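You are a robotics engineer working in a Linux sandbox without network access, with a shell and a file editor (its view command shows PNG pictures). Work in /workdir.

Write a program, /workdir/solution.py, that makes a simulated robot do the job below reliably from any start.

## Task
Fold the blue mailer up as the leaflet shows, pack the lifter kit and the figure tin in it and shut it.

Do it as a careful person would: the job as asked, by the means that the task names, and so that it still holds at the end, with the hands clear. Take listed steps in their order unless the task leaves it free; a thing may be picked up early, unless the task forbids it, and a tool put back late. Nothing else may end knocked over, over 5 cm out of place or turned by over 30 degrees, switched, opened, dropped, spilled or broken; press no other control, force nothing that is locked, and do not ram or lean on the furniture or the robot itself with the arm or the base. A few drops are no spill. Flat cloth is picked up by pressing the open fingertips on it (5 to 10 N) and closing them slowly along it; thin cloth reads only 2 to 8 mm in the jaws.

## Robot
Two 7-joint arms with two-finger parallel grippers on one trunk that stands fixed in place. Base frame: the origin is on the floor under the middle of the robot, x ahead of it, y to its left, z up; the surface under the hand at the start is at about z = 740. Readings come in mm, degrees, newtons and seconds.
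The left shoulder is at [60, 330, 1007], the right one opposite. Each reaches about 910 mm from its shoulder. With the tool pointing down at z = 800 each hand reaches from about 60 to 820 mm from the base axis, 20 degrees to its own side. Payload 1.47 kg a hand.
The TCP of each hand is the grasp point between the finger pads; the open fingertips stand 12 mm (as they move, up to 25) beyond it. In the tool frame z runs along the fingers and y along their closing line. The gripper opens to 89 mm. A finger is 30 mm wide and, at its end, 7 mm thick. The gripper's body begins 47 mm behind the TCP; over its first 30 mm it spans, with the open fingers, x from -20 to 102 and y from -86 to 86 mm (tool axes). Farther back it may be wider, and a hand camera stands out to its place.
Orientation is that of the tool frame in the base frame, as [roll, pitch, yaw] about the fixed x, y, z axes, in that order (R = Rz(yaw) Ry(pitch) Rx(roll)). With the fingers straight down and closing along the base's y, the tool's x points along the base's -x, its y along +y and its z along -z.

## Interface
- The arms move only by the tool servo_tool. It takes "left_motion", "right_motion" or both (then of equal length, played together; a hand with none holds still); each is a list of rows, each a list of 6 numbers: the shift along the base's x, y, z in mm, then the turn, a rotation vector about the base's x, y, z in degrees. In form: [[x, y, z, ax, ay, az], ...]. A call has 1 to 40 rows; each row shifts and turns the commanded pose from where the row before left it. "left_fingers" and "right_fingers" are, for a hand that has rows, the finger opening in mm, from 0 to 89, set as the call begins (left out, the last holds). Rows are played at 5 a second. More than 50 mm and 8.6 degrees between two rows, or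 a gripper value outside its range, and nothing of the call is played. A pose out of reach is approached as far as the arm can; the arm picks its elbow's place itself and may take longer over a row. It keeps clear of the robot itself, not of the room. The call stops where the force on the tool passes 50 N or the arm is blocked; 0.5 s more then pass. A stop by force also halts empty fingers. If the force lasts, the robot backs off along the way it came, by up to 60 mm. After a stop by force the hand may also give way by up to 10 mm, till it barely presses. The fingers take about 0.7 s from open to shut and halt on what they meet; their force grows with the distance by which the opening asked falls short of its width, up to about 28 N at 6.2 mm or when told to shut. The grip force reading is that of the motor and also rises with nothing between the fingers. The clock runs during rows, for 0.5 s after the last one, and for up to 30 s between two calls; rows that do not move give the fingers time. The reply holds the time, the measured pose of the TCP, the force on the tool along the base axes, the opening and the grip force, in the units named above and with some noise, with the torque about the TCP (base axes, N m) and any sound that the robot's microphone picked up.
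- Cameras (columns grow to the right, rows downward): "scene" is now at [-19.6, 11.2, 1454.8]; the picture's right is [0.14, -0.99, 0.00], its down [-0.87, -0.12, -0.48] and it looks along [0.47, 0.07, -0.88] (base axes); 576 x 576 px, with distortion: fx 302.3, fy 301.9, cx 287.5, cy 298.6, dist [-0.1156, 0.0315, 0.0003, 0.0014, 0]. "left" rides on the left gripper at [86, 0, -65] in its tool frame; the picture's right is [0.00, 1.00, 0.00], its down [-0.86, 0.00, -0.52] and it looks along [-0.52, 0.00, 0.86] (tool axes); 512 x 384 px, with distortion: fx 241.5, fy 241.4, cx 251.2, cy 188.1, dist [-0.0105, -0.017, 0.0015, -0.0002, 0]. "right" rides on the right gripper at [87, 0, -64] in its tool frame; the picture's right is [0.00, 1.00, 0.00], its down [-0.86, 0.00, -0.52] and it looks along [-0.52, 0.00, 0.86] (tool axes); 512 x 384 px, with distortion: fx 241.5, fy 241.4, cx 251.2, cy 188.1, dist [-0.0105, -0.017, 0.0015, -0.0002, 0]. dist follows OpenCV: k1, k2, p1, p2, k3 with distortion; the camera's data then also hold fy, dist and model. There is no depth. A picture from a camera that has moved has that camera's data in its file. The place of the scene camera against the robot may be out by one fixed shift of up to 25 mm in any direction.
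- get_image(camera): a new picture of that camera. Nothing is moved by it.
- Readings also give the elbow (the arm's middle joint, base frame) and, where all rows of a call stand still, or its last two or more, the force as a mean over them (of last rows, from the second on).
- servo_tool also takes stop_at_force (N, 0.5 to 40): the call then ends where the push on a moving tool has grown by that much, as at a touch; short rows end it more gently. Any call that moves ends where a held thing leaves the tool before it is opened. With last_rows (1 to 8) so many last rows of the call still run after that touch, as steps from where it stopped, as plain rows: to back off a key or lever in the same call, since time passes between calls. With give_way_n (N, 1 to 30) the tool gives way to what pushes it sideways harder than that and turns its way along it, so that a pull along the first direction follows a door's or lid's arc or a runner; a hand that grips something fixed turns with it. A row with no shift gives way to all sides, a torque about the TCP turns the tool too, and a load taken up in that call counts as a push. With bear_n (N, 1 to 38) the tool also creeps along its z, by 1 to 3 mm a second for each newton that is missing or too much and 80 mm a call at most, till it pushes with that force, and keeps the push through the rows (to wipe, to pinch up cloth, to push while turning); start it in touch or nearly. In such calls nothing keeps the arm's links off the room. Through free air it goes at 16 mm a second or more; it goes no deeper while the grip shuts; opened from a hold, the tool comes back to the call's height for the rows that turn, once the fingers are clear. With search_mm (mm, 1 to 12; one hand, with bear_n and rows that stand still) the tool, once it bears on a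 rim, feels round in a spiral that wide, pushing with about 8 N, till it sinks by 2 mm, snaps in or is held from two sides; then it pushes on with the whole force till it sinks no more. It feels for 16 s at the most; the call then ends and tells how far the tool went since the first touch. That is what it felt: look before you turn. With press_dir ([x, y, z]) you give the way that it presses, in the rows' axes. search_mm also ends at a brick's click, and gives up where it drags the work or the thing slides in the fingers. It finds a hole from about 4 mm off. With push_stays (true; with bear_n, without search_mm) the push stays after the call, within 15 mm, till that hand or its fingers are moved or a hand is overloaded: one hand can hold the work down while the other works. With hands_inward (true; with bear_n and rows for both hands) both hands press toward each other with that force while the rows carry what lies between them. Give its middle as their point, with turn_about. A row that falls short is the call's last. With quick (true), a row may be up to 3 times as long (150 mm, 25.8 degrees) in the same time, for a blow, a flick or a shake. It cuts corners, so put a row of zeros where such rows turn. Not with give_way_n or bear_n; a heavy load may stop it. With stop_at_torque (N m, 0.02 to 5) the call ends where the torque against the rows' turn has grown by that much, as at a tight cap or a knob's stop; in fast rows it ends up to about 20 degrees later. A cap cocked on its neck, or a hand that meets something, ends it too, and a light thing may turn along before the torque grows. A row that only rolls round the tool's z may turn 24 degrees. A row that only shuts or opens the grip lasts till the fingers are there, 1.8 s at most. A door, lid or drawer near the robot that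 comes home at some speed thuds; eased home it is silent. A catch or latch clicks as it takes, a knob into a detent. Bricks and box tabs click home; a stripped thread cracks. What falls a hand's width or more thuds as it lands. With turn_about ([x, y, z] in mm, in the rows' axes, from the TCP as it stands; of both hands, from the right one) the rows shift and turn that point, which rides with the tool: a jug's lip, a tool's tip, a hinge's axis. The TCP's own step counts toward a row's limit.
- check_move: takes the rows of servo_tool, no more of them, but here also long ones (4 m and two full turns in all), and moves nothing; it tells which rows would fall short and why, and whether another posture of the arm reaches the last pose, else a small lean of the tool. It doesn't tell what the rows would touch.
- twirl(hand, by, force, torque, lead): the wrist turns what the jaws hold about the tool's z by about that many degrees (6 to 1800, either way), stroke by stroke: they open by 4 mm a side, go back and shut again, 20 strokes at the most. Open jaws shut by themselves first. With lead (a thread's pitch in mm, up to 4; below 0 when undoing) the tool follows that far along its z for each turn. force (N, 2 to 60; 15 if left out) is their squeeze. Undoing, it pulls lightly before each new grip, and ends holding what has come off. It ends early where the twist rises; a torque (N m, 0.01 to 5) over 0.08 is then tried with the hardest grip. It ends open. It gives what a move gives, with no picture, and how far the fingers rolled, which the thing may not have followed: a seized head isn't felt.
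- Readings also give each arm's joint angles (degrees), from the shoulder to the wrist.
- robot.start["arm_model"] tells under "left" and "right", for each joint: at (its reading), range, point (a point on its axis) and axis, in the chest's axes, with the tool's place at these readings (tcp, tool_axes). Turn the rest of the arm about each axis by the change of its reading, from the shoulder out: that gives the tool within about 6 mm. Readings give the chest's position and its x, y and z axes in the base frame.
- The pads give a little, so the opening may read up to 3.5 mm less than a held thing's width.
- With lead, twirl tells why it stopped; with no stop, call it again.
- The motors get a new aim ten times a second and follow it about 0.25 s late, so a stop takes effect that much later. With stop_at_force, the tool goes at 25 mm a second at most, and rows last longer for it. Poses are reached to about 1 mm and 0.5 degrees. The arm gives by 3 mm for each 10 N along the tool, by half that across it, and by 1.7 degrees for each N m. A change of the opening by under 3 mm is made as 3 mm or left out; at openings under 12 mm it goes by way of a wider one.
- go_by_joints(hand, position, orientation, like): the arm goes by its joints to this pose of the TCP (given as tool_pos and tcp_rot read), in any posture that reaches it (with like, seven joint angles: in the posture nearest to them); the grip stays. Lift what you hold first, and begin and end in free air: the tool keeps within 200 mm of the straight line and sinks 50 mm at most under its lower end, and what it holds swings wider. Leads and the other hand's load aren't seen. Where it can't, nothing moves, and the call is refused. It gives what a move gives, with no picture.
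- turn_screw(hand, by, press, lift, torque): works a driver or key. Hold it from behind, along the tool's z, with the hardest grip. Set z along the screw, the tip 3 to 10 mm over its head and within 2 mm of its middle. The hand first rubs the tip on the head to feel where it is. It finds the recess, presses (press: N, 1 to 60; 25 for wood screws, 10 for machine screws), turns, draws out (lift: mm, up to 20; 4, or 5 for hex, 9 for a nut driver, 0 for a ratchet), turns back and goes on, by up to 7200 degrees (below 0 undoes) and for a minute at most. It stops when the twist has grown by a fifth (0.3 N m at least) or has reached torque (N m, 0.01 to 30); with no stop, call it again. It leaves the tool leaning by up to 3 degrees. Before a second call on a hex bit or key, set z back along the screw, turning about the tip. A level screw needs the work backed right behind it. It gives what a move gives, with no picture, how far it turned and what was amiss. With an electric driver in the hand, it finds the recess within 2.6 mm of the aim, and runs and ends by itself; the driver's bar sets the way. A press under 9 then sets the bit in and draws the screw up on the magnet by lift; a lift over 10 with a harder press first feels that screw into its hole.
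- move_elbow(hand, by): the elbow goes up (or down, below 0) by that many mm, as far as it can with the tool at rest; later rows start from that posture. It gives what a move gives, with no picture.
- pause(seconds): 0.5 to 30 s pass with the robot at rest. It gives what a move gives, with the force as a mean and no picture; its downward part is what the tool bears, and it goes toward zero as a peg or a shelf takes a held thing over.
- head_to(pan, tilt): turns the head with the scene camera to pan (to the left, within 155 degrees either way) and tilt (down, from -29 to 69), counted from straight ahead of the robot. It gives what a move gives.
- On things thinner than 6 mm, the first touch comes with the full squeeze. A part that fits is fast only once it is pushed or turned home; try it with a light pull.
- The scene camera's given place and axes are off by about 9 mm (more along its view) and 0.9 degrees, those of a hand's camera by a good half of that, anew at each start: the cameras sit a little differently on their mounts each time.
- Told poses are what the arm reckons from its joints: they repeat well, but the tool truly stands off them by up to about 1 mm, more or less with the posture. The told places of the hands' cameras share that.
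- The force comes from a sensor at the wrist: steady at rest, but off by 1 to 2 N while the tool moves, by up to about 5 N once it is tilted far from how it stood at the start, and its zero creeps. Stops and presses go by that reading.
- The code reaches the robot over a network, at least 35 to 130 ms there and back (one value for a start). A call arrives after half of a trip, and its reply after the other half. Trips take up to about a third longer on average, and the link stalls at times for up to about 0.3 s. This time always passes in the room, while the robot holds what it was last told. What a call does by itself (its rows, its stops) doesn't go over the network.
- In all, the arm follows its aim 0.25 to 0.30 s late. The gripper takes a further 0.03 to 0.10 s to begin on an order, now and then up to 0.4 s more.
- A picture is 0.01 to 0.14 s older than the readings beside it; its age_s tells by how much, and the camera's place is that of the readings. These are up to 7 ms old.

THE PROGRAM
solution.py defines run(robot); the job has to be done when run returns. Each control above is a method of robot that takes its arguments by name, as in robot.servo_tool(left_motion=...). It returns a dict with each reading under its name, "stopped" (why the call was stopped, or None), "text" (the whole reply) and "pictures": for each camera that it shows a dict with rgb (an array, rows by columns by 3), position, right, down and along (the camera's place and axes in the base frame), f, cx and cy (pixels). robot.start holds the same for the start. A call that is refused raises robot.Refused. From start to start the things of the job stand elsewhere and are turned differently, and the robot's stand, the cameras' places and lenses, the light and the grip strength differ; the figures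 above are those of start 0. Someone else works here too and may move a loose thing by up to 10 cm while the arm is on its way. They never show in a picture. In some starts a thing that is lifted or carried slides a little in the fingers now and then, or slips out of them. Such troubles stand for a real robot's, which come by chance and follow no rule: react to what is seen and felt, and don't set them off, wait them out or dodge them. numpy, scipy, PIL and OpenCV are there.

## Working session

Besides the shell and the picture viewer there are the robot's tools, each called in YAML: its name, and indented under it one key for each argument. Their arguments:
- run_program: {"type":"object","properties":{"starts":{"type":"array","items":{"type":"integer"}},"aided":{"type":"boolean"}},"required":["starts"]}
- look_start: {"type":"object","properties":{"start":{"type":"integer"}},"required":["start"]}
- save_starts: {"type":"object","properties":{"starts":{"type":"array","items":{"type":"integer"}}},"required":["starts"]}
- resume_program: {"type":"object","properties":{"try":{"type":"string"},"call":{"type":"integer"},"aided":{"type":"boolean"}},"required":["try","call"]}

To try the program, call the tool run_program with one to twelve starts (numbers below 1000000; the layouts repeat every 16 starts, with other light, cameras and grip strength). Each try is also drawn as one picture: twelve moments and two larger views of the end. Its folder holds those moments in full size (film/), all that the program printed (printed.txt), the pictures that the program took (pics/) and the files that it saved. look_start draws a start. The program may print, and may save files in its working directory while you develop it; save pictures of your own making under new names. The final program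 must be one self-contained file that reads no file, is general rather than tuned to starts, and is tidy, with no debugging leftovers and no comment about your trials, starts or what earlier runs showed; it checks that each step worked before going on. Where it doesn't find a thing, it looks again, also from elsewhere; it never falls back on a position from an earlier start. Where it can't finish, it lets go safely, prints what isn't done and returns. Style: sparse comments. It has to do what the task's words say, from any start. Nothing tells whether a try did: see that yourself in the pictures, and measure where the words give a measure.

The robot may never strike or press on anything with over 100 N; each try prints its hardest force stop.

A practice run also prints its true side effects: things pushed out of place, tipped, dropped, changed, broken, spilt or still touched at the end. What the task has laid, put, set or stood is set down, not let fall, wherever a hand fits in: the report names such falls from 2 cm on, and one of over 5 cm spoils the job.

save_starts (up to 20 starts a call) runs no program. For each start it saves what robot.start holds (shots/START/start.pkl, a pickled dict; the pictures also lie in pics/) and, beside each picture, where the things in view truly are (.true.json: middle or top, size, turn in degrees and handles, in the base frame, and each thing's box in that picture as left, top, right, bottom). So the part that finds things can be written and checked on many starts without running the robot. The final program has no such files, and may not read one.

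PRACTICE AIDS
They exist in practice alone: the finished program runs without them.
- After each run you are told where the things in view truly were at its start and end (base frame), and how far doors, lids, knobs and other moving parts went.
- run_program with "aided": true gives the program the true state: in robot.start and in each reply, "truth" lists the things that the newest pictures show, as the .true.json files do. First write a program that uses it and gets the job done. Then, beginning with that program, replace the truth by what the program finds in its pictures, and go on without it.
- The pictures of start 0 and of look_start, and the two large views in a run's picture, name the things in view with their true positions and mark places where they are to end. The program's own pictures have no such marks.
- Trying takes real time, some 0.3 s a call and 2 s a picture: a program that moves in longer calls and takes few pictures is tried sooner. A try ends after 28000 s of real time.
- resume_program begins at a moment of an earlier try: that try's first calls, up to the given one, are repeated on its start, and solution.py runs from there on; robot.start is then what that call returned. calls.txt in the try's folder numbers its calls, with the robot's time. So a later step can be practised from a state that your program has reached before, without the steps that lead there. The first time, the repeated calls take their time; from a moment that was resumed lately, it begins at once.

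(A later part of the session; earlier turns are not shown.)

run_program:
  starts: [282,273,274,276,277,280]
  aided: true

```text
start 282: the program ran to its end; ended at 682 s after 405 calls; force stops 0; side effects: none; picture: runs/062_start282/film.png
truly, at the start (base frame, mm): blue mailer middle [357.0, 179.0, 741.0], turned -124.0 degrees; lifter kit middle [467.0, -132.0, 759.0], turned 11.0 degrees; blue mailer inside top [360.0, 177.0, 743.0], turned -124.0 degrees; figure tin middle [481.0, -231.0, 758.0], turned 4.0 degrees; blue mailer left outer wall middle [424.0, 278.0, 741.0], turned to -0.0 degrees (shut 90.0, open 0.0); blue mailer left wall top middle [444.0, 307.0, 741.0], turned to -0.0 degrees (shut 90.0, open 0.0); blue mailer left front ear middle [350.0, 314.0, 741.0], turned to -0.0 degrees (shut 90.0, open 0.0); blue mailer left back ear middle [485.0, 222.0, 741.0], turned to 0.0 degrees (shut 90.0, open 0.0); blue mailer front wall middle [288.0, 226.0, 741.0], turned to 0.0 degrees (shut 90.0, open 0.0); blue mailer back wall middle [425.0, 132.0, 741.0], turned to -0.0 degrees (shut 90.0, open 0.0); blue mailer left inner wall middle [463.0, 335.0, 741.0], turned to -0.0 degrees (shut 90.0, open 0.0); swap goods board middle [474.0, -182.0, 745.0], turned 8.0 degrees; blue mailer left lid wing middle [549.0, 169.0, 741.0], turned to 0.0 degrees (shut 90.0, open 0.0); blue mailer lid middle [492.0, 86.0, 741.0], turned to -0.0 degrees (shut 90.0, open 0.0); blue mailer right outer wall middle [289.0, 80.0, 741.0], turned to -0.0 degrees (shut 90.0, open 0.0); blue mailer right front ear middle [229.0, 137.0, 741.0], turned to -0.0 degrees (shut 90.0, open 0.0)
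truly, at the end (base frame, mm): blue mailer left wall top middle [395.0, 276.0, 804.0], turned to 92.1 degrees (shut 90.0, open 0.0); blue mailer right wall top middle [401.0, 106.0, 805.0], turned to 89.1 degrees (shut 90.0, open 0.0); blue mailer left lid wing middle [397.0, 268.0, 779.0], turned to 90.2 degrees (shut 90.0, open 0.0); blue mailer left outer wall middle [395.0, 279.0, 773.0], turned to 89.6 degrees (shut 90.0, open 0.0); blue mailer right outer wall middle [402.0, 102.0, 773.0], turned to 89.6 degrees (shut 90.0, open 0.0); blue mailer right lid wing middle [403.0, 114.0, 779.0], turned to 90.2 degrees (shut 90.0, open 0.0); blue mailer left inner wall middle [395.0, 272.0, 774.0], turned to 87.3 degrees (shut 90.0, open 0.0); blue mailer right inner wall middle [401.0, 109.0, 774.0], turned to 90.3 degrees (shut 90.0, open 0.0); blue mailer lid middle [399.0, 191.0, 802.0], turned to 91.3 degrees (shut 90.0, open 0.0); blue mailer front wall middle [346.0, 189.0, 773.0], turned to 89.3 degrees (shut 90.0, open 0.0); blue mailer back wall middle [449.0, 193.0, 773.0], turned to 91.1 degrees (shut 90.0, open 0.0); swap goods board middle [474.0, -182.0, 745.0], turned 8.0 degrees; mailer leaflet middle [726.0, 246.0, 873.0], turned -88.0 degrees
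truly, parts that move: blue mailer left outer wall turns from 90 (shut) to 0 (open) degrees: -0 at the start, -0 to 90.4 on the way, 89.6 at the end; blue mailer left wall top turns from 90 (shut) to 0 (open) degrees: -0 at the start, -0 to 97.5 on the way, 92.1 at the end; blue mailer left front ear turns from 90 (shut) to 0 (open) degrees: -0 at the start, -23.1 to 153.9 on the way, 90 at the end; blue mailer left back ear turns from 90 (shut) to 0 (open) degrees: 0 at the start, -17.6 to 152.8 on the way, 89.4 at the end; blue mailer front wall turns from 90 (shut) to 0 (open) degrees: 0 at the start, -18.9 to 146.6 on the way, 89.3 at the end; blue mailer back wall turns from 90 (shut) to 0 (open) degrees: -0 at the start, -0 to 144.3 on the way, 91.1 at the end; blue mailer left inner wall turns from 90 (shut) to 0 (open) degrees: -0 at the start, -0 to 109.1 on the way, 87.3 at the end; blue mailer left lid wing turns from 90 (shut) to 0 (open) degrees: 0 at the start, 0 to 156.7 on the way, 90.2 at the end
ck_in:1219<shut:1229  r[-38.9   0.  101.1] e[-0.9  0.   0. ] F[-0.8 -0.7  0.4] w0.0 j[ 23  42  48  93 -35  61 -11] 
395 tuck_in:1220<shut:1229  r[-38.8  -0.1  86. ] e[ 0.1 -0.1  0.9] F[-0.4 -1.6  3. ] w0.0 j[ 24  44  47  93 -36  59 -10] 
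397 rest:752<shut:1230  r[ -30.2 -149.6  219.6] e[-0.2  0.4 -0.4] F[-0.7 -0.9 -0.4] w0.0 j[-18   8  71 115  -8  62 -36] 
398 rest:754<shut:1230 go_by_joints right [-76  56 109 151 -14  20 -51] [162.9, -544.0, 1186.9] 
399 rest:755<shut:1230  r[ -26.8 -199.5  260.2] e[ 0.3 -0.4 -0.5] F[-0.3 -0.9 -0.9] w88.8 j[-76  55 109 151 -14  20 -51] 
400 rest:752<shut:1231  l[  1.3 198.6 166.2] e[-0.6 -0.6 -5.5] F[ 1.1 -0.5 -1.3] w10.3 j[-110   19   72  134   31   78  -47] 
401 rest:754<shut:1231 go_by_joints left [-137   34  107  131   18   83 -116] [-15.9, 469.9, 1258.9] 
402 rest:755<shut:1231  l[-12.8 200.2 260.2] e[ 0.1 -0.1  0. ] F[ 0.6 -0.8 -0.5] w88.3 j[-137   34  107  131   18   83 -116] 
405 LOOK shut:1233 [396.8 190.    2.1] err [-1.2 -1.   0.1] q [530   3] lid*=91/91  1s
........................................................................................................................................................................................................................................................................................................................................................................................................................................................................................................................................................................................................................................................................................................................................................................................................................................................................................................................................................................................................................................................................................................................................................................................................................................................................................................................................................................................................................................................................................................................................

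start 273: the program ran to its end; ended at 638 s after 426 calls; force stops 0; side effects: none; picture: runs/062_start273/film.png
truly, at the start (base frame, mm): blue mailer middle [334.0, 108.0, 741.0], turned -118.0 degrees; lifter kit middle [430.0, -341.0, 759.0], turned -107.0 degrees; blue mailer inside top [338.0, 106.0, 743.0], turned -118.0 degrees; figure tin middle [336.0, -307.0, 758.0], turned -114.0 degrees; blue mailer left lid wing middle [526.0, 118.0, 741.0], turned to 0.0 degrees (shut 90.0, open 0.0); blue mailer left back ear middle [457.0, 164.0, 741.0], turned to 0.0 degrees (shut 90.0, open 0.0); blue mailer lid middle [479.0, 30.0, 741.0], turned to -0.0 degrees (shut 90.0, open 0.0); blue mailer back wall middle [407.0, 68.0, 741.0], turned to -0.0 degrees (shut 90.0, open 0.0); blue mailer tuck flap middle [547.0, -7.0, 741.0], turned to -0.0 degrees (shut 90.0, open 0.0); blue mailer left outer wall middle [391.0, 213.0, 741.0], turned to -0.0 degrees (shut 90.0, open 0.0); blue mailer left wall top middle [408.0, 244.0, 741.0], turned to -0.0 degrees (shut 90.0, open 0.0); blue mailer right lid wing middle [431.0, -58.0, 741.0], turned to 0.0 degrees (shut 90.0, open 0.0); blue mailer left inner wall middle [424.0, 274.0, 741.0], turned to -0.0 degrees (shut 90.0, open 0.0); blue mailer right back ear middle [355.0, -26.0, 741.0], turned to 0.0 degrees (shut 90.0, open 0.0); swap goods board middle [383.0, -324.0, 745.0], turned -110.0 degrees; blue mailer left front ear middle [313.0, 241.0, 741.0], turned to -0.0 degrees (shut 90.0, open 0.0)
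truly, at the end (base frame, mm): blue mailer middle [412.0, 141.0, 741.0], turned -88.0 degrees; lifter kit middle [430.0, -341.0, 759.0], turned -107.0 degrees; blue mailer inside top [416.0, 141.0, 743.0], turned -88.0 degrees; figure tin middle [336.0, -307.0, 758.0], turned -114.0 degrees; blue mailer left lid wing middle [482.0, 221.0, 855.0], turned to 90.0 degrees (shut 90.0, open 0.0); blue mailer right lid wing middle [488.0, 66.0, 855.0], turned to 88.8 degrees (shut 90.0, open 0.0); blue mailer left wall top middle [408.0, 226.0, 804.0], turned to 91.6 degrees (shut 90.0, open 0.0); blue mailer right wall top middle [416.0, 55.0, 805.0], turned to 90.4 degrees (shut 90.0, open 0.0); blue mailer left outer wall middle [408.0, 229.0, 773.0], turned to 89.6 degrees (shut 90.0, open 0.0); blue mailer right outer wall middle [416.0, 52.0, 773.0], turned to 89.6 degrees (shut 90.0, open 0.0); blue mailer right front ear middle [387.0, 54.0, 772.0], turned to 89.4 degrees (shut 90.0, open 0.0); blue mailer left inner wall middle [408.0, 222.0, 774.0], turned to 87.7 degrees (shut 90.0, open 0.0); blue mailer right inner wall middle [415.0, 59.0, 774.0], turned to 88.9 degrees (shut 90.0, open 0.0); blue mailer left front ear middle [379.0, 224.0, 772.0], turned to 89.4 degrees (shut 90.0, open 0.0); blue mailer tuck flap middle [526.0, 146.0, 896.0], turned to 72.3 degrees (shut 90.0, open 0.0); blue mailer lid middle [500.0, 144.0, 838.0], turned to -48.5 degrees (shut 90.0, open 0.0)
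truly, parts that move: blue mailer left lid wing turns from 90 (shut) to 0 (open) degrees: 0 at the start, 0 to 157.9 on the way, 90 at the end; blue mailer left back ear turns from 90 (shut) to 0 (open) degrees: 0 at the start, -16.3 to 153.7 on the way, 89.4 at the end; blue mailer lid turns from 90 (shut) to 0 (open) degrees: -0 at the start, -101.3 to 3.3 on the way, -48.5 at the end; blue mailer back wall turns from 90 (shut) to 0 (open) degrees: -0 at the start, -0 to 143.7 on the way, 90.2 at the end; blue mailer tuck flap turns from 90 (shut) to 0 (open) degrees: -0 at the start, -2.3 to 134.2 on the way, 72.3 at the end; blue mailer left outer wall turns from 90 (shut) to 0 (open) degrees: -0 at the start, -0 to 90.4 on the way, 89.6 at the end; blue mailer left wall top turns from 90 (shut) to 0 (open) degrees: -0 at the start, -0 to 98 on the way, 91.6 at the end; blue mailer right lid wing turns from 90 (shut) to 0 (open) degrees: 0 at the start, 0 to 156 on the way, 88.8 at the end
ght None miss 1.50 err None
419 sight:1123<pack:1170  r[ -17.2 -524.   245. ] e[-0.9 -0.3  0.4] F[-0.2 -0.4  0.1] w67.5 j[-138   31  137  134  -22   70  -62] 
420 SPOT lifter kit right None miss 1.50 err None
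421 sight:1123<pack:1170  r[  45.7 -497.4  244.6] e[-0.   0.3 -0. ] F[-0.  -0.5  0.2] w67.5 j[-129   16  130  124  -13   66  -66] 
422 SPOT lifter kit right None miss 1.50 err None
Trouble: the lifter kit is not where it was
423 let_go:775<retreat:790  r[  45.6 -497.3  244.7] e[-0.1  0.1  0.1] F[-0.2 -0.5  0.1] w87.6 j[-129   16  130  124  -13   66  -66] 
424 rest:752<retreat:790  r[  46.1 -171.1  269.9] e[ 0.7 -1.1 -0.1] F[-0.  -0.5  0.2] w87.6 j[-109   -7  144  103    4   71  -40] 
425 rest:754<retreat:790 go_by_joints right [-85  60 110 151 -12  28 -58] [129.0, -569.0, 1171.0] 
426 rest:755<retreat:790  r[ -29.7 -199.1  260.1] e[-0.   1.1  0.2] F[-0.  -0.5  0.2] w87.6 j[-85  59 110 151 -12  28 -57] 
Not done (it has not worked in four attempts): packing the kit, packing the tin, shutting the lid
........................................................................................................................................................................................................................................................................................................................................................................................................................................................................................................................................................................................................................................................................................................................................................................................................................................................................................................................................................................................................................................................................................................................................................................................................................................................................................................................................................................................................................................................................................................................................

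start 274: the program ran to its end; ended at 703 s after 405 calls; force stops 0; side effects: none; picture: runs/062_start274/film.png
truly, at the start (base frame, mm): blue mailer middle [335.0, 181.0, 741.0], turned -106.0 degrees; lifter kit middle [397.0, -107.0, 759.0], turned -2.0 degrees; blue mailer inside top [339.0, 179.0, 743.0], turned -106.0 degrees; figure tin middle [389.0, -207.0, 758.0], turned -9.0 degrees; swap goods board middle [393.0, -157.0, 745.0], turned -5.0 degrees; blue mailer right lid wing middle [465.0, 39.0, 741.0], turned to 0.0 degrees (shut 90.0, open 0.0); blue mailer right back ear middle [383.0, 55.0, 741.0], turned to 0.0 degrees (shut 90.0, open 0.0); blue mailer right inner wall middle [282.0, -1.0, 741.0], turned to -0.0 degrees (shut 90.0, open 0.0); blue mailer back wall middle [415.0, 157.0, 741.0], turned to -0.0 degrees (shut 90.0, open 0.0); blue mailer left back ear middle [443.0, 261.0, 741.0], turned to 0.0 degrees (shut 90.0, open 0.0); blue mailer right wall top middle [292.0, 32.0, 741.0], turned to -0.0 degrees (shut 90.0, open 0.0); blue mailer lid middle [493.0, 135.0, 741.0], turned to -0.0 degrees (shut 90.0, open 0.0); blue mailer right outer wall middle [302.0, 65.0, 741.0], turned to -0.0 degrees (shut 90.0, open 0.0); blue mailer left lid wing middle [521.0, 231.0, 741.0], turned to 0.0 degrees (shut 90.0, open 0.0); blue mailer left outer wall middle [368.0, 296.0, 741.0], turned to -0.0 degrees (shut 90.0, open 0.0); blue mailer left wall top middle [378.0, 329.0, 741.0], turned to -0.0 degrees (shut 90.0, open 0.0)
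truly, at the end (base frame, mm): blue mailer left wall top middle [418.0, 313.0, 804.0], turned to 92.9 degrees (shut 90.0, open 0.0); blue mailer right wall top middle [424.0, 143.0, 805.0], turned to 88.4 degrees (shut 90.0, open 0.0); blue mailer left outer wall middle [417.0, 316.0, 773.0], turned to 89.6 degrees (shut 90.0, open 0.0); blue mailer left lid wing middle [419.0, 305.0, 779.0], turned to 90.4 degrees (shut 90.0, open 0.0); blue mailer right lid wing middle [425.0, 150.0, 779.0], turned to 89.1 degrees (shut 90.0, open 0.0); blue mailer right outer wall middle [424.0, 139.0, 773.0], turned to 89.6 degrees (shut 90.0, open 0.0); blue mailer left inner wall middle [418.0, 309.0, 774.0], turned to 86.4 degrees (shut 90.0, open 0.0); blue mailer right inner wall middle [424.0, 146.0, 774.0], turned to 91.0 degrees (shut 90.0, open 0.0); blue mailer lid middle [421.0, 228.0, 802.0], turned to 91.3 degrees (shut 90.0, open 0.0); blue mailer front wall middle [369.0, 226.0, 773.0], turned to 89.3 degrees (shut 90.0, open 0.0); blue mailer back wall middle [471.0, 230.0, 773.0], turned to 91.1 degrees (shut 90.0, open 0.0); swap goods board middle [393.0, -157.0, 745.0], turned -5.0 degrees
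truly, parts that move: blue mailer right lid wing turns from 90 (shut) to 0 (open) degrees: 0 at the start, 0 to 150.1 on the way, 89.1 at the end; blue mailer right back ear turns from 90 (shut) to 0 (open) degrees: 0 at the start, -14.5 to 153.7 on the way, 89.4 at the end; blue mailer right inner wall turns from 90 (shut) to 0 (open) degrees: -0 at the start, -0 to 109.1 on the way, 91 at the end; blue mailer back wall turns from 90 (shut) to 0 (open) degrees: -0 at the start, -0 to 143.1 on the way, 91.1 at the end; blue mailer left back ear turns from 90 (shut) to 0 (open) degrees: 0 at the start, -14.5 to 152.9 on the way, 89.4 at the end; blue mailer right wall top turns from 90 (shut) to 0 (open) degrees: -0 at the start, -0 to 99 on the way, 88.4 at the end; blue mailer lid turns from 90 (shut) to 0 (open) degrees: -0 at the start, -101.4 to 91.5 on the way, 91.3 at the end; blue mailer right outer wall turns from 90 (shut) to 0 (open) degrees: -0 at the start, -0 to 90.4 on the way, 89.6 at the end
] 
393 tuck_in:1219<shut:1229  r[-39.3   0.3 101.1] e[-1.3  0.3  0. ] F[-0.6  0.4  1.6] w0.0 j[ 29  51  46  78 -38  67 -12] 
394 tuck_in:1220<shut:1229  r[-38.5  -0.3  86.1] e[ 0.8 -0.5  1. ] F[ 0.2 -0.   4. ] w0.0 j[ 30  52  46  79 -38  65 -12] 
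396 rest:752<shut:1230  r[ -29.4 -151.1  218.8] e[ 0.6 -1.1 -1.2] F[-0.  -0.1  0.2] w0.0 j[ -4  21  62 104 -20  67 -28] 
397 rest:754<shut:1230 go_by_joints right [-65  52 103 144 -14  16 -49] [199.9, -510.0, 1198.9] 
398 rest:755<shut:1230  r[ -27.5 -199.3  260.1] e[ 0.3 -0.1 -0.4] F[-0.1 -0.2 -0.1] w88.8 j[-65  52 103 144 -14  16 -49] 
399 rest:752<shut:1231  l[  1.9 199.1 168.1] e[ 0.  -0.1 -4.6] F[ 0.1 -0.1  0.5] w9.2 j[-98  24  61 125  28  80 -45] 
400 rest:754<shut:1231 go_by_joints left [-125   33   94  122   16   86 -117] [13.1, 489.1, 1254.1] 
401 rest:755<shut:1231  l[-12.2 200.4 260.1] e[ 0.1  0.3 -0.1] F[ 0.5 -0.2  0.3] w88.4 j[-125   33   94  122   16   86 -117] 
404 LOOK shut:1233 [419.6 227.2   2. ] err [-1.4 -0.8 -0. ] q [523   4] lid*=90/91  1s
........................................................................................................................................................................................................................................................................................................................................................................................................................................................................................................................................................................................................................................................................................................................................................................................................................................................................................................................................................................................................................................................................................................................................................................................................................................................................................................................................................................................................................................................................................................................................

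start 276: the program ran to its end; ended at 723 s after 448 calls; force stops 0; side effects: none; picture: runs/062_start276/film.png
truly, at the start (base frame, mm): blue mailer middle [303.0, 73.0, 741.0], turned -87.0 degrees; lifter kit middle [379.0, -351.0, 759.0], turned 169.0 degrees; blue mailer inside top [307.0, 74.0, 743.0], turned -87.0 degrees; figure tin middle [402.0, -254.0, 758.0], turned 162.0 degrees; swap goods board middle [391.0, -302.0, 745.0], turned 166.0 degrees; blue mailer back wall middle [386.0, 78.0, 741.0], turned to -0.0 degrees (shut 90.0, open 0.0); blue mailer left back ear middle [379.0, 185.0, 741.0], turned to 0.0 degrees (shut 90.0, open 0.0); blue mailer lid middle [468.0, 83.0, 741.0], turned to -0.0 degrees (shut 90.0, open 0.0); blue mailer left lid wing middle [462.0, 183.0, 741.0], turned to 0.0 degrees (shut 90.0, open 0.0); blue mailer left outer wall middle [297.0, 193.0, 741.0], turned to -0.0 degrees (shut 90.0, open 0.0); blue mailer right back ear middle [391.0, -29.0, 741.0], turned to 0.0 degrees (shut 90.0, open 0.0); blue mailer left wall top middle [295.0, 228.0, 741.0], turned to -0.0 degrees (shut 90.0, open 0.0); blue mailer right lid wing middle [473.0, -17.0, 741.0], turned to 0.0 degrees (shut 90.0, open 0.0); blue mailer front wall middle [221.0, 69.0, 741.0], turned to 0.0 degrees (shut 90.0, open 0.0); blue mailer right inner wall middle [314.0, -115.0, 741.0], turned to -0.0 degrees (shut 90.0, open 0.0); blue mailer right outer wall middle [310.0, -46.0, 741.0], turned to -0.0 degrees (shut 90.0, open 0.0)
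truly, at the end (base frame, mm): blue mailer left wall top middle [404.0, 236.0, 804.0], turned to 91.5 degrees (shut 90.0, open 0.0); blue mailer right wall top middle [407.0, 66.0, 805.0], turned to 89.5 degrees (shut 90.0, open 0.0); blue mailer left lid wing middle [406.0, 228.0, 779.0], turned to 89.5 degrees (shut 90.0, open 0.0); blue mailer left outer wall middle [404.0, 239.0, 773.0], turned to 89.6 degrees (shut 90.0, open 0.0); blue mailer right outer wall middle [408.0, 62.0, 773.0], turned to 89.6 degrees (shut 90.0, open 0.0); blue mailer right lid wing middle [409.0, 73.0, 779.0], turned to 89.1 degrees (shut 90.0, open 0.0); blue mailer left inner wall middle [404.0, 232.0, 774.0], turned to 87.8 degrees (shut 90.0, open 0.0); blue mailer right inner wall middle [407.0, 69.0, 774.0], turned to 89.9 degrees (shut 90.0, open 0.0); blue mailer lid middle [406.0, 151.0, 802.0], turned to 91.3 degrees (shut 90.0, open 0.0); blue mailer front wall middle [354.0, 150.0, 773.0], turned to 89.2 degrees (shut 90.0, open 0.0); blue mailer back wall middle [457.0, 152.0, 773.0], turned to 91.2 degrees (shut 90.0, open 0.0); swap goods board middle [391.0, -302.0, 745.0], turned 166.0 degrees
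truly, parts that move: blue mailer back wall turns from 90 (shut) to 0 (open) degrees: -0 at the start, -0 to 143.7 on the way, 91.2 at the end; blue mailer left back ear turns from 90 (shut) to 0 (open) degrees: 0 at the start, -16.1 to 154.2 on the way, 89.4 at the end; blue mailer lid turns from 90 (shut) to 0 (open) degrees: -0 at the start, -101 to 91.5 on the way, 91.3 at the end; blue mailer left lid wing turns from 90 (shut) to 0 (open) degrees: 0 at the start, 0 to 157.5 on the way, 89.5 at the end; blue mailer left outer wall turns from 90 (shut) to 0 (open) degrees: -0 at the start, -0 to 90.4 on the way, 89.6 at the end; blue mailer right back ear turns from 90 (shut) to 0 (open) degrees: 0 at the start, -16.1 to 154.2 on the way, 89.4 at the end; blue mailer left wall top turns from 90 (shut) to 0 (open) degrees: -0 at the start, -0 to 97.4 on the way, 91.5 at the end; blue mailer right lid wing turns from 90 (shut) to 0 (open) degrees: 0 at the start, 0 to 155.5 on the way, 89.1 at the end
uck_in:1219<shut:1229  r[-38.6   0.4 101.6] e[-0.6  0.4  0.5] F[-0.7  0.3  1. ] w0.0 j[-80 -39 128 101  36  58 -56] 
438 tuck_in:1220<shut:1229  r[-38.1   0.2  86.1] e[ 0.5 -0.2  0.5] F[-0.3 -0.9  4.5] w0.0 j[-80 -40 129 102  37  56 -57] 
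440 rest:752<shut:1230  r[ -29.1 -150.5  218.2] e[ 0.9 -0.5 -1.8] F[-0.  -0.6 -0.7] w0.0 j[-54   9 103 120 -10  62 -37] 
441 rest:754<shut:1230 go_by_joints right [-84  59 110 152 -13  26 -56] [132.8, -566.0, 1173.1] 
442 rest:755<shut:1230  r[ -23.1 -200.   260.1] e[-0.1  0.2  0.1] F[-0.7  0.9  0.1] w88.7 j[-84  59 110 152 -13  26 -56] 
443 rest:752<shut:1231  l[  0.9 198.5 167. ] e[-0.3  0.  -5.6] F[-0.  -0.1  0.1] w9.6 j[-108   17   77  136   36   76  -47] 
444 rest:754<shut:1231 go_by_joints left [-136   37  111  136   19   77 -112] [-20.9, 478.1, 1252.0] 
445 rest:755<shut:1231  l[-17.5 200.  259.9] e[-0.3 -0.2 -1. ] F[-0.4  0.3  0. ] w88.7 j[-136   37  111  136   19   77 -112] 
448 LOOK shut:1233 [404.  150.8   0.9] err [-2.  -0.2 -0.1] q [565   0] lid*=89/91  1s
........................................................................................................................................................................................................................................................................................................................................................................................................................................................................................................................................................................................................................................................................................................................................................................................................................................................................................................................................................................................................................................................................................................................................................................................................................................................................................................................................................................................................................................................................................................................................

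start 277: the program ran to its end; ended at 689 s after 405 calls; force stops 0; side effects: none; picture: runs/062_start277/film.png
truly, at the start (base frame, mm): blue mailer middle [508.0, 207.0, 741.0], turned -109.0 degrees; lifter kit middle [552.0, -245.0, 759.0], turned -133.0 degrees; blue mailer inside top [512.0, 206.0, 743.0], turned -109.0 degrees; figure tin middle [482.0, -173.0, 758.0], turned -140.0 degrees; blue mailer front wall middle [430.0, 234.0, 741.0], turned to 0.0 degrees (shut 90.0, open 0.0); swap goods board middle [517.0, -209.0, 745.0], turned -136.0 degrees; blue mailer left front ear middle [466.0, 336.0, 741.0], turned to -0.0 degrees (shut 90.0, open 0.0); blue mailer left outer wall middle [547.0, 321.0, 741.0], turned to -0.0 degrees (shut 90.0, open 0.0); blue mailer left wall top middle [558.0, 354.0, 741.0], turned to -0.0 degrees (shut 90.0, open 0.0); blue mailer back wall middle [587.0, 180.0, 741.0], turned to -0.0 degrees (shut 90.0, open 0.0); blue mailer right front ear middle [396.0, 132.0, 741.0], turned to -0.0 degrees (shut 90.0, open 0.0); blue mailer left back ear middle [620.0, 283.0, 741.0], turned to 0.0 degrees (shut 90.0, open 0.0); blue mailer right outer wall middle [469.0, 94.0, 741.0], turned to -0.0 degrees (shut 90.0, open 0.0); blue mailer left inner wall middle [570.0, 386.0, 741.0], turned to -0.0 degrees (shut 90.0, open 0.0); blue mailer right back ear middle [550.0, 79.0, 741.0], turned to 0.0 degrees (shut 90.0, open 0.0); blue mailer right wall top middle [458.0, 61.0, 741.0], turned to -0.0 degrees (shut 90.0, open 0.0)
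truly, at the end (base frame, mm): blue mailer left wall top middle [416.0, 235.0, 804.0], turned to 92.9 degrees (shut 90.0, open 0.0); blue mailer right wall top middle [417.0, 64.0, 805.0], turned to 90.2 degrees (shut 90.0, open 0.0); blue mailer left lid wing middle [417.0, 227.0, 779.0], turned to 89.0 degrees (shut 90.0, open 0.0); blue mailer left outer wall middle [416.0, 238.0, 773.0], turned to 89.6 degrees (shut 90.0, open 0.0); blue mailer right lid wing middle [418.0, 72.0, 779.0], turned to 89.0 degrees (shut 90.0, open 0.0); blue mailer right outer wall middle [417.0, 61.0, 773.0], turned to 89.6 degrees (shut 90.0, open 0.0); blue mailer left inner wall middle [416.0, 231.0, 774.0], turned to 86.4 degrees (shut 90.0, open 0.0); blue mailer right inner wall middle [417.0, 68.0, 774.0], turned to 89.2 degrees (shut 90.0, open 0.0); blue mailer lid middle [417.0, 149.0, 802.0], turned to 91.3 degrees (shut 90.0, open 0.0); blue mailer front wall middle [364.0, 149.0, 773.0], turned to 89.3 degrees (shut 90.0, open 0.0); blue mailer tuck flap middle [367.0, 149.0, 772.0], turned to 88.3 degrees (shut 90.0, open 0.0); blue mailer back wall middle [467.0, 150.0, 773.0], turned to 91.1 degrees (shut 90.0, open 0.0); swap goods board middle [517.0, -209.0, 745.0], turned -136.0 degrees
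truly, parts that move: blue mailer front wall turns from 90 (shut) to 0 (open) degrees: 0 at the start, -17.6 to 146.3 on the way, 89.3 at the end; blue mailer left front ear turns from 90 (shut) to 0 (open) degrees: -0 at the start, -22.3 to 153.9 on the way, 90 at the end; blue mailer left outer wall turns from 90 (shut) to 0 (open) degrees: -0 at the start, -0 to 90.4 on the way, 89.6 at the end; blue mailer left wall top turns from 90 (shut) to 0 (open) degrees: -0 at the start, -0 to 97.2 on the way, 92.9 at the end; blue mailer back wall turns from 90 (shut) to 0 (open) degrees: -0 at the start, -0 to 143.7 on the way, 91.1 at the end; blue mailer right front ear turns from 90 (shut) to 0 (open) degrees: -0 at the start, -22.3 to 153.9 on the way, 89.4 at the end; blue mailer left back ear turns from 90 (shut) to 0 (open) degrees: 0 at the start, -16.2 to 153.4 on the way, 89.4 at the end; blue mailer right outer wall turns from 90 (shut) to 0 (open) degrees: -0 at the start, -0 to 90.4 on the way, 89.6 at the end
 tuck_in:1219<shut:1229  r[-36.9   0.4 101.4] e[1.1 0.4 0.3] F[ 0.1 -0.7  1.4] w0.0 j[ 14  40  52  99 -35  59 -12] 
395 tuck_in:1220<shut:1229  r[-37.2   0.8  85.7] e[-0.3  0.4  0.3] F[ 0.2 -0.1  2.4] w0.0 j[ 15  41  50 100 -36  57 -11] 
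397 rest:752<shut:1230  r[ -31.  -150.2  218.9] e[-1.  -0.2 -1.1] F[-0.1 -0.2  0. ] w0.0 j[-32  -5  76 120   5  62 -49] 
398 rest:754<shut:1230 go_by_joints right [-83  58 109 150 -12  27 -56] [138.0, -562.9, 1175.0] 
399 rest:755<shut:1230  r[ -20.  -199.4  259.9] e[-1.   1.2 -0.4] F[ 0.  -0.2 -0.3] w88.9 j[-83  58 109 150 -12  27 -56] 
400 rest:752<shut:1231  l[  0.3 199.2 166.9] e[-1.  -0.  -5.1] F[ 0.3 -0.7 -0.3] w10.1 j[-103   20   73  134   35   74  -45] 
401 rest:754<shut:1231 go_by_joints left [-133   36  110  134   20   77 -112] [-12.0, 479.0, 1253.9] 
402 rest:755<shut:1231  l[-20.4 199.9 260. ] e[ 0.  -0.2 -0.1] F[ 0.  -0.5 -0.6] w88.9 j[-133   36  109  134   20   77 -112] 
405 LOOK shut:1233 [414.2 149.   -0.1] err [-1.8 -0.  -0.1] q [563   3] lid*=89/91  1s
........................................................................................................................................................................................................................................................................................................................................................................................................................................................................................................................................................................................................................................................................................................................................................................................................................................................................................................................................................................................................................................................................................................................................................................................................................................................................................................................................................................................................................................................................................................................................

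start 280: the program ran to its end; ended at 675 s after 404 calls; force stops 0; side effects: none; picture: runs/062_start280/film.png
truly, at the start (base frame, mm): blue mailer middle [369.0, 71.0, 741.0], turned -116.0 degrees; lifter kit middle [434.0, -287.0, 759.0], turned 78.0 degrees; blue mailer inside top [373.0, 70.0, 743.0], turned -116.0 degrees; figure tin middle [530.0, -313.0, 758.0], turned 71.0 degrees; blue mailer left back ear middle [489.0, 133.0, 741.0], turned to 0.0 degrees (shut 90.0, open 0.0); blue mailer left outer wall middle [421.0, 180.0, 741.0], turned to -0.0 degrees (shut 90.0, open 0.0); blue mailer left wall top middle [436.0, 211.0, 741.0], turned to -0.0 degrees (shut 90.0, open 0.0); blue mailer back wall middle [444.0, 35.0, 741.0], turned to -0.0 degrees (shut 90.0, open 0.0); blue mailer left inner wall middle [451.0, 242.0, 741.0], turned to -0.0 degrees (shut 90.0, open 0.0); blue mailer left front ear middle [342.0, 204.0, 741.0], turned to -0.0 degrees (shut 90.0, open 0.0); blue mailer left lid wing middle [561.0, 91.0, 741.0], turned to 0.0 degrees (shut 90.0, open 0.0); blue mailer front wall middle [295.0, 107.0, 741.0], turned to 0.0 degrees (shut 90.0, open 0.0); swap goods board middle [482.0, -300.0, 745.0], turned 75.0 degrees; blue mailer lid middle [518.0, 0.0, 741.0], turned to -0.0 degrees (shut 90.0, open 0.0); blue mailer right back ear middle [396.0, -61.0, 741.0], turned to 0.0 degrees (shut 90.0, open 0.0); blue mailer right outer wall middle [317.0, -37.0, 741.0], turned to -0.0 degrees (shut 90.0, open 0.0)
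truly, at the end (base frame, mm): blue mailer left wall top middle [418.0, 214.0, 804.0], turned to 92.3 degrees (shut 90.0, open 0.0); blue mailer right wall top middle [424.0, 44.0, 805.0], turned to 89.2 degrees (shut 90.0, open 0.0); blue mailer left lid wing middle [419.0, 206.0, 779.0], turned to 89.0 degrees (shut 90.0, open 0.0); blue mailer left outer wall middle [418.0, 217.0, 773.0], turned to 89.6 degrees (shut 90.0, open 0.0); blue mailer right outer wall middle [424.0, 40.0, 773.0], turned to 89.6 degrees (shut 90.0, open 0.0); blue mailer right lid wing middle [425.0, 52.0, 779.0], turned to 90.8 degrees (shut 90.0, open 0.0); blue mailer left inner wall middle [418.0, 210.0, 774.0], turned to 87.0 degrees (shut 90.0, open 0.0); blue mailer right inner wall middle [424.0, 48.0, 774.0], turned to 90.1 degrees (shut 90.0, open 0.0); blue mailer lid middle [421.0, 129.0, 802.0], turned to 91.2 degrees (shut 90.0, open 0.0); blue mailer front wall middle [369.0, 127.0, 773.0], turned to 89.3 degrees (shut 90.0, open 0.0); blue mailer tuck flap middle [372.0, 127.0, 772.0], turned to 88.4 degrees (shut 90.0, open 0.0); blue mailer back wall middle [472.0, 131.0, 773.0], turned to 91.1 degrees (shut 90.0, open 0.0); swap goods board middle [482.0, -300.0, 745.0], turned 75.0 degrees; mailer leaflet middle [772.0, -6.0, 873.0], turned -88.0 degrees
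truly, parts that move: blue mailer left back ear turns from 90 (shut) to 0 (open) degrees: 0 at the start, -15.6 to 155.3 on the way, 89.4 at the end; blue mailer left outer wall turns from 90 (shut) to 0 (open) degrees: -0 at the start, -0 to 90.4 on the way, 89.6 at the end; blue mailer left wall top turns from 90 (shut) to 0 (open) degrees: -0 at the start, -0 to 97.5 on the way, 92.3 at the end; blue mailer back wall turns from 90 (shut) to 0 (open) degrees: -0 at the start, -0 to 143.4 on the way, 91.1 at the end; blue mailer left inner wall turns from 90 (shut) to 0 (open) degrees: -0 at the start, -0 to 109.2 on the way, 87 at the end; blue mailer left front ear turns from 90 (shut) to 0 (open) degrees: -0 at the start, -23.6 to 153.6 on the way, 90 at the end; blue mailer left lid wing turns from 90 (shut) to 0 (open) degrees: 0 at the start, 0 to 156.3 on the way, 89 at the end; blue mailer front wall turns from 90 (shut) to 0 (open) degrees: 0 at the start, -20.2 to 146.8 on the way, 89.3 at the end
tuck_in:1219<shut:1229  r[-37.7  -0.1 101.2] e[ 0.3 -0.1  0.1] F[-0.3 -0.2  1. ] w0.0 j[ 11  37  52 103 -35  57 -15] 
394 tuck_in:1220<shut:1229  r[-37.5  -0.5  86.2] e[ 0.2 -0.4  1. ] F[-0.3 -1.3  4.9] w0.0 j[ 12  39  51 104 -36  56 -14] 
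396 rest:752<shut:1230  r[ -30.1 -150.8  219.4] e[-0.1 -0.8 -0.6] F[-0.2  0.   0.1] w0.0 j[-34  -9  74 121  10  62 -57] 
397 rest:754<shut:1230 go_by_joints right [-86  60 110 150 -11  30 -59] [124.0, -571.1, 1170.1] 
398 rest:755<shut:1230  r[ -27.7 -199.4  260.4] e[-0.3 -0.1  0.1] F[ 0.3 -0.1  0.2] w88.4 j[-87  60 110 150 -11  30 -59] 
399 rest:752<shut:1231  l[  2.  198.5 167.2] e[-0.4 -0.  -5.4] F[ 0.6 -1.6 -1.1] w9.2 j[-108   18   81  138   39   72  -45] 
400 rest:754<shut:1231 go_by_joints left [-133   35  112  136   22   75 -112] [-6.1, 473.0, 1259.0] 
401 rest:755<shut:1231  l[-12.8 200.7 260.5] e[ 0.1 -0.3 -0.3] F[ 0.5 -1.1 -1.2] w88.8 j[-133   35  112  136   22   75 -112] 
404 LOOK shut:1233 [419.7 129.4   2.2] err [-1.3  0.4  0.2] q [542   0] lid*=87/91  1s
........................................................................................................................................................................................................................................................................................................................................................................................................................................................................................................................................................................................................................................................................................................................................................................................................................................................................................................................................................................................................................................................................................................................................................................................................................................................................................................................................................................................................................................................................................................................................
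```

```bash
cd /workdir; for r in runs/062*; do echo == $r; grep -E '!!|Trouble|Not done|PLACE|ELB|SPOT' $r/printed.txt | sed -E 's/ j\[[^]]*\]//g; s/  +/ /g' | cut -c1-220; done
```

```text
== runs/062_start273
10 survey:812 l[346.4 148.5 201.3] e[-0.5 -0.4 -0.2] F[-0.2 0.1 0.7] w88.8 ELB571 
20 SPOT lifter kit scene (array([ 432.8, -340. , 750.3]), 74) miss 0.43 err (array([2.8, 1. , 0.8]), np.float64(0.8))
20 SPOT figure tin scene (array([ 338.9, -307.5, 749.8]), 68) miss 0.31 err (array([ 2.9, -0.5, 0.3]), np.float64(1.9))
PLACE [334.2 107.7 -28. ] -> [360. 130. 2.]
PLACE [366.9 114.3 -18.2] -> [360. 150. 2.]
117 SPOT lifter kit scene (array([ 432.8, -340.1, 750.2]), 74) miss 0.43 err (array([2.8, 0.9, 0.7]), np.float64(0.9))
118 SPOT figure tin scene (array([ 338.9, -307.5, 749.8]), 68) miss 0.30 err (array([ 2.9, -0.5, 0.3]), np.float64(1.7))
PLACE [359.1 143.3 2.8] -> [410. 140. 2.]
162 pinch:770<fold_ears:987 l[-56.8 39.9 59.9] e[-0.1 -0.1 0.1] F[-0.5 -0.7 1.6] w54.9 ELB568 
163 pinch:771<fold_ears:987 l[-56.9 40. 60. ] e[-0.2 -0. 0.2] F[-0.5 -0.4 1.6] w2.8 ELB568 
329 SPOT lifter kit right None miss 1.50 err None
331 SPOT lifter kit right None miss 1.50 err None
333 SPOT lifter kit right None miss 1.50 err None
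335 SPOT lifter kit right None miss 1.50 err None
Trouble: the lifter kit is not where it was
350 SPOT lifter kit right None miss 1.50 err None
351 SPOT lifter kit left None miss 1.50 err None
352 SPOT lifter kit scene (array([ 437.2, -343.4, 743.5]), 74) miss 0.43 err (array([ 7.2, -2.4, -6. ]), np.float64(1.0))
355 SPOT lifter kit scene (array([ 432.8, -340. , 750.3]), 74) miss 0.43 err (array([2.8, 1. , 0.8]), np.float64(0.8))
358 SPOT lifter kit right None miss 1.50 err None
360 SPOT lifter kit right None miss 1.50 err None
362 SPOT lifter kit right None miss 1.50 err None
364 SPOT lifter kit right None miss 1.50 err None
Trouble: the lifter kit is not where it was
379 SPOT lifter kit right None miss 1.50 err None
380 SPOT lifter kit left None miss 1.50 err None
381 SPOT lifter kit scene (array([ 437. , -343.7, 743.3]), 74) miss 0.41 err (array([ 7. , -2.7, -6.2]), np.float64(1.2))
384 SPOT lifter kit scene (array([ 432.8, -340. , 750.3]), 74) miss 0.43 err (array([2.8, 1. , 0.8]), np.float64(0.8))
387 SPOT lifter kit right None miss 1.50 err None
389 SPOT lifter kit right None miss 1.50 err None
391 SPOT lifter kit right None miss 1.50 err None
393 SPOT lifter kit right None miss 1.50 err None
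Trouble: the lifter kit is not where it was
408 SPOT lifter kit right None miss 1.50 err None
409 SPOT lifter kit left None miss 1.50 err None
410 SPOT lifter kit scene (array([ 436.8, -343.8, 743.4]), 74) miss 0.38 err (array([ 6.8, -2.8, -6.1]), np.float64(1.1))
413 SPOT lifter kit scene (array([ 432.6, -339.8, 750.3]), 73) miss 0.46 err (array([2.6, 1.2, 0.8]), np.float64(0.5))
416 SPOT lifter kit right None miss 1.50 err None
418 SPOT lifter kit right None miss 1.50 err None
420 SPOT lifter kit right None miss 1.50 err None
422 SPOT lifter kit right None miss 1.50 err None
Trouble: the lifter kit is not where it was
Not done (it has not worked in four attempts): packing the kit, packing the tin, shutting the lid
== runs/062_start274
20 SPOT lifter kit scene (array([ 397.2, -106.5, 750. ]), 1) miss 0.40 err (array([0.2, 0.5, 0.5]), np.float64(2.8))
20 SPOT figure tin scene (array([ 389.3, -206.4, 749.5]), 173) miss 0.31 err (array([ 0.3, 0.6, -0. ]), np.float64(1.6))
PLACE [335.4 180.1 -16.2] -> [420. 210. 4.]
PLACE [411.2 197.3 -2.9] -> [420. 200. 2.]
116 SPOT lifter kit scene (array([ 396.6, -106.3, 749.9]), 1) miss 0.41 err (array([-0.4, 0.7, 0.4]), np.float64(3.3))
117 SPOT figure tin scene (array([ 388.3, -206.4, 749.5]), 173) miss 0.36 err (array([-0.7, 0.6, -0. ]), np.float64(1.8))
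PLACE [417.3 196.3 2.9] -> [420. 230. 2.]
202 roll_side:1044 l[-23.1 229.1 30.1] e[ 0.9 -0.1 -0.1] F[0.3 0.1 0.4] w0.0 ELB580 
!!Refused go_by_joints it found no way there; nothing moved
328 SPOT lifter kit right (array([ 396.2, -107.6, 751.3]), 178) miss 0.37 err (array([-0.8, -0.6, 1.8]), np.float64(0.1))
330 SPOT lifter kit right (array([ 396. , -107.4, 750.7]), 178) miss 0.34 err (array([-1. , -0.4, 1.2]), np.float64(0.3))
345 SPOT lifter kit right (array([420.9, 233.6, 738. ]), 93) miss 0.52 err (array([-0.1, 3.6, -4.5]), np.float64(0.8))
347 SPOT figure tin right (array([ 387.3, -206.8, 749.6]), 172) miss 0.38 err (array([-1.7, 0.2, 0.1]), np.float64(0.8))
349 SPOT figure tin right (array([ 386.3, -207. , 749.3]), 171) miss 0.50 err (array([-2.7, -0. , -0.2]), np.float64(0.5))
364 SPOT figure tin right (array([420.6, 237.9, 760. ]), 93) miss 0.39 err (array([ 0.6, 4.9, -1.5]), np.float64(0.6))
== runs/062_start276
10 survey:812 l[320.7 114.8 201.2] e[-0.9 0.1 -0.3] F[ 0.1 -0.4 0.3] w88.7 ELB578 
20 SPOT lifter kit scene (array([ 377.5, -350.9, 749.4]), 171) miss 0.35 err (array([-1.5, 0.1, -0.1]), np.float64(1.6))
20 SPOT figure tin scene (array([ 401.7, -254.2, 749.4]), 163) miss 0.32 err (array([-0.3, -0.2, -0.1]), np.float64(1.2))
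PLACE [302.9 73.8 3.1] -> [400. 160. 2.]
PLACE [390.8 139.3 1. ] -> [400. 160. 2.]
130 SPOT lifter kit scene (array([ 377.7, -351.1, 749.5]), 171) miss 0.31 err (array([-1.3, -0.1, -0. ]), np.float64(2.0))
131 SPOT figure tin scene (array([ 401.9, -253.8, 749.2]), 164) miss 0.34 err (array([-0.1, 0.2, -0.3]), np.float64(1.8))
PLACE [397.8 155.2 1.9] -> [410. 150. 2.]
176 pinch:771<fold_ears:987 l[-57. 40.8 59.7] e[ 0.1 0.8 -0. ] F[-0.2 -0.3 0.8] w3.1 ELB565 
342 SPOT lifter kit right (array([ 378.6, -350.9, 750. ]), 169) miss 0.32 err (array([-0.4, 0.1, 0.5]), np.float64(0.4))
344 SPOT lifter kit right (array([ 378.4, -350.6, 750.8]), 169) miss 0.35 err (array([-0.6, 0.4, 1.3]), np.float64(0.4))
349 put_in:1152<pack:1170 r[ -31.2 -194.8 67.2] e[ -31.2 -194.8 14.8] F[ 0.3 -0.8 -0.2] w47.1 !!stopped in row 25 (right hand): the held thing left the tool; the commanded pose is now the measured one
Trouble: stopped in row 25 (right hand): the held thing left the tool; the commanded pose is now the measured one
365 SPOT lifter kit right None miss 1.50 err None
366 SPOT lifter kit left (array([ 378.8, -137.4, 744.7]), 94) miss 0.84 err (array([ 0.8, -2.4, -0.8]), np.float64(2.9))
369 SPOT lifter kit scene (array([ 374.9, -134.2, 750.4]), 94) miss 0.37 err (array([-3.1, 0.8, 4.9]), np.float64(2.5))
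372 SPOT lifter kit right (array([ 379. , -135.2, 751.7]), 93) miss 0.85 err (array([ 1. , -0.2, 6.2]), np.float64(2.1))
374 SPOT lifter kit right (array([ 378.4, -133.9, 750.4]), 91) miss 0.60 err (array([0.4, 1.1, 4.9]), np.float64(-0.5))
389 SPOT lifter kit right (array([404.2, 153.6, 738.3]), 92) miss 0.47 err (array([-0.8, 5.6, -4.2]), np.float64(0.9))
391 SPOT figure tin right (array([ 401.3, -254.5, 749.8]), 163) miss 0.29 err (array([-0.7, -0.5, 0.3]), np.float64(-0.5))
393 SPOT figure tin right (array([ 400.5, -253.3, 749.9]), 163) miss 0.44 err (array([-1.5, 0.7, 0.4]), np.float64(-0.5))
408 SPOT figure tin right (array([404.1, 153.8, 762.7]), 90) miss 0.74 err (array([-0.9, 1.8, 1.2]), np.float64(-0.7))
== runs/062_start277
20 SPOT lifter kit scene (array([ 549.4, -244.7, 749.9]), 46) miss 0.43 err (array([-2.6, 0.3, 0.4]), np.float64(-0.7))
20 SPOT figure tin scene (array([ 480.9, -174. , 749.4]), 38) miss 0.35 err (array([-1.1, -1. , -0.1]), np.float64(-2.5))
PLACE [507. 206.6 -19.4] -> [470. 160. 2.]
PLACE [491.7 167. -10.6] -> [420. 150. 2.]
117 SPOT lifter kit scene (array([ 547.7, -244.1, 749.6]), 45) miss 0.54 err (array([-4.3, 0.9, 0.1]), np.float64(-1.6))
118 SPOT figure tin scene (array([ 480.9, -174. , 749.4]), 37) miss 0.33 err (array([-1.1, -1. , -0.1]), np.float64(-2.6))
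PLACE [413.1 144.7 2.7] -> [420. 150. 2.]
162 pinch:770<fold_ears:987 l[-57.6 39.7 59.3] e[-0.2 -0.3 -0.4] F[0.3 0.1 0.6] w54.9 ELB568 
163 pinch:771<fold_ears:987 l[-57.9 39.7 59.4] e[-0.5 -0.3 -0.3] F[ 0.2 -0. 0.7] w2.8 ELB568 
329 SPOT lifter kit right (array([ 551.8, -245. , 751.9]), 47) miss 0.32 err (array([-0.2, 0. , 2.4]), np.float64(0.2))
331 SPOT lifter kit right (array([ 551.4, -245.7, 750. ]), 47) miss 0.47 err (array([-0.6, -0.7, 0.5]), np.float64(-0.2))
346 SPOT lifter kit right (array([414.8, 154.6, 738.8]), 90) miss 0.43 err (array([-0.2, 3.6, -3.7]), np.float64(-0.2))
348 SPOT figure tin right (array([ 480.5, -173.9, 748.9]), 40) miss 0.31 err (array([-1.5, -0.9, -0.6]), np.float64(0.0))
350 SPOT figure tin right (array([ 481.1, -173.8, 750. ]), 40) miss 0.33 err (array([-0.9, -0.8, 0.5]), np.float64(-0.1))
365 SPOT figure tin right (array([413. , 153.9, 762.7]), 88) miss 0.69 err (array([-1. , 0.9, 1.2]), np.float64(-2.0))
== runs/062_start280
20 SPOT lifter kit scene (array([ 435.8, -287.3, 749.9]), 81) miss 0.41 err (array([ 1.8, -0.3, 0.4]), np.float64(3.0))
20 SPOT figure tin scene (array([ 533.1, -312.6, 749.7]), 74) miss 0.43 err (array([3.1, 0.4, 0.2]), np.float64(3.1))
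PLACE [369.5 72. -25.5] -> [390. 120. 2.]
PLACE [395.3 95.2 -18.5] -> [390. 120. 2.]
116 SPOT lifter kit scene (array([ 436.5, -287. , 750. ]), 80) miss 0.33 err (array([2.5, 0. , 0.5]), np.float64(1.9))
117 SPOT figure tin scene (array([ 532.6, -313.1, 749.7]), 71) miss 0.42 err (array([ 2.6, -0.1, 0.2]), np.float64(0.1))
PLACE [389.6 112.6 2.6] -> [420. 130. 2.]
161 pinch:770<fold_ears:987 l[-56.3 39.8 60. ] e[-0. -0.2 0.2] F[ 0.1 -0.7 -0.8] w54.8 ELB570 
162 pinch:771<fold_ears:987 l[-56.4 39.6 60. ] e[-0.2 -0.4 0.2] F[-0. -0.5 -0.9] w2.7 ELB570 
328 SPOT lifter kit right (array([ 433.7, -286.5, 751.2]), 78) miss 0.22 err (array([-0.3, 0.5, 1.7]), np.float64(-0.2))
330 SPOT lifter kit right (array([ 434. , -287.3, 751. ]), 78) miss 0.28 err (array([ 0. , -0.3, 1.5]), np.float64(-0.1))
345 SPOT lifter kit right (array([421.9, 135. , 738.7]), 93) miss 0.50 err (array([-0.1, 5. , -3.8]), np.float64(0.8))
347 SPOT figure tin right (array([ 530.3, -312.7, 749. ]), 71) miss 0.41 err (array([ 0.3, 0.3, -0.5]), np.float64(-0.1))
349 SPOT figure tin right (array([ 530.8, -313.4, 751.2]), 71) miss 0.37 err (array([ 0.8, -0.4, 1.7]), np.float64(-0.0))
364 SPOT figure tin right (array([422.2, 137.1, 757.5]), 92) miss 0.54 err (array([ 0.2, 6.1, -4. ]), np.float64(-0.3))
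== runs/062_start282
20 SPOT lifter kit scene (array([ 466.9, -131.9, 750. ]), 12) miss 0.31 err (array([-0.1, 0.1, 0.5]), np.float64(1.4))
20 SPOT figure tin scene (array([ 481.7, -231.5, 749.3]), 5) miss 0.26 err (array([ 0.7, -0.5, -0.2]), np.float64(0.7))
PLACE [356.5 178.8 -34.4] -> [350. 170. 2.]
PLACE [360.4 167.1 -29.4] -> [340. 160. 2.]
117 SPOT lifter kit scene (array([ 466.5, -131.9, 750.1]), 12) miss 0.32 err (array([-0.5, 0.1, 0.6]), np.float64(1.4))
118 SPOT figure tin scene (array([ 481.7, -231.4, 749.3]), 5) miss 0.26 err (array([ 0.7, -0.4, -0.2]), np.float64(0.7))
PLACE [337.8 152.9 2.5] -> [400. 190. 2.]
203 roll_side:1044 l[-23.8 230.1 29.7] e[ 0.2 0.9 -0.5] F[ 1.1 0.1 -1.2] w0.0 ELB566 
329 SPOT lifter kit right (array([ 466.3, -132.1, 752.2]), 12) miss 0.43 err (array([-0.7, -0.1, 2.7]), np.float64(0.8))
331 SPOT lifter kit right (array([ 465.6, -132.3, 751.4]), 11) miss 0.39 err (array([-1.4, -0.3, 1.9]), np.float64(-0.1))
346 SPOT lifter kit right (array([396.7, 196.9, 738.3]), 93) miss 0.48 err (array([-0.3, 3.9, -4.2]), np.float64(0.7))
348 SPOT figure tin right (array([ 479. , -231.5, 749.1]), 4) miss 0.38 err (array([-2. , -0.5, -0.4]), np.float64(0.0))
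350 SPOT figure tin right (array([ 477.6, -231.7, 749. ]), 4) miss 0.52 err (array([-3.4, -0.7, -0.5]), np.float64(-0.0))
365 SPOT figure tin right (array([398.2, 200.7, 760.5]), 93) miss 0.37 err (array([ 1.2, 4.7, -1. ]), np.float64(0.8))
```

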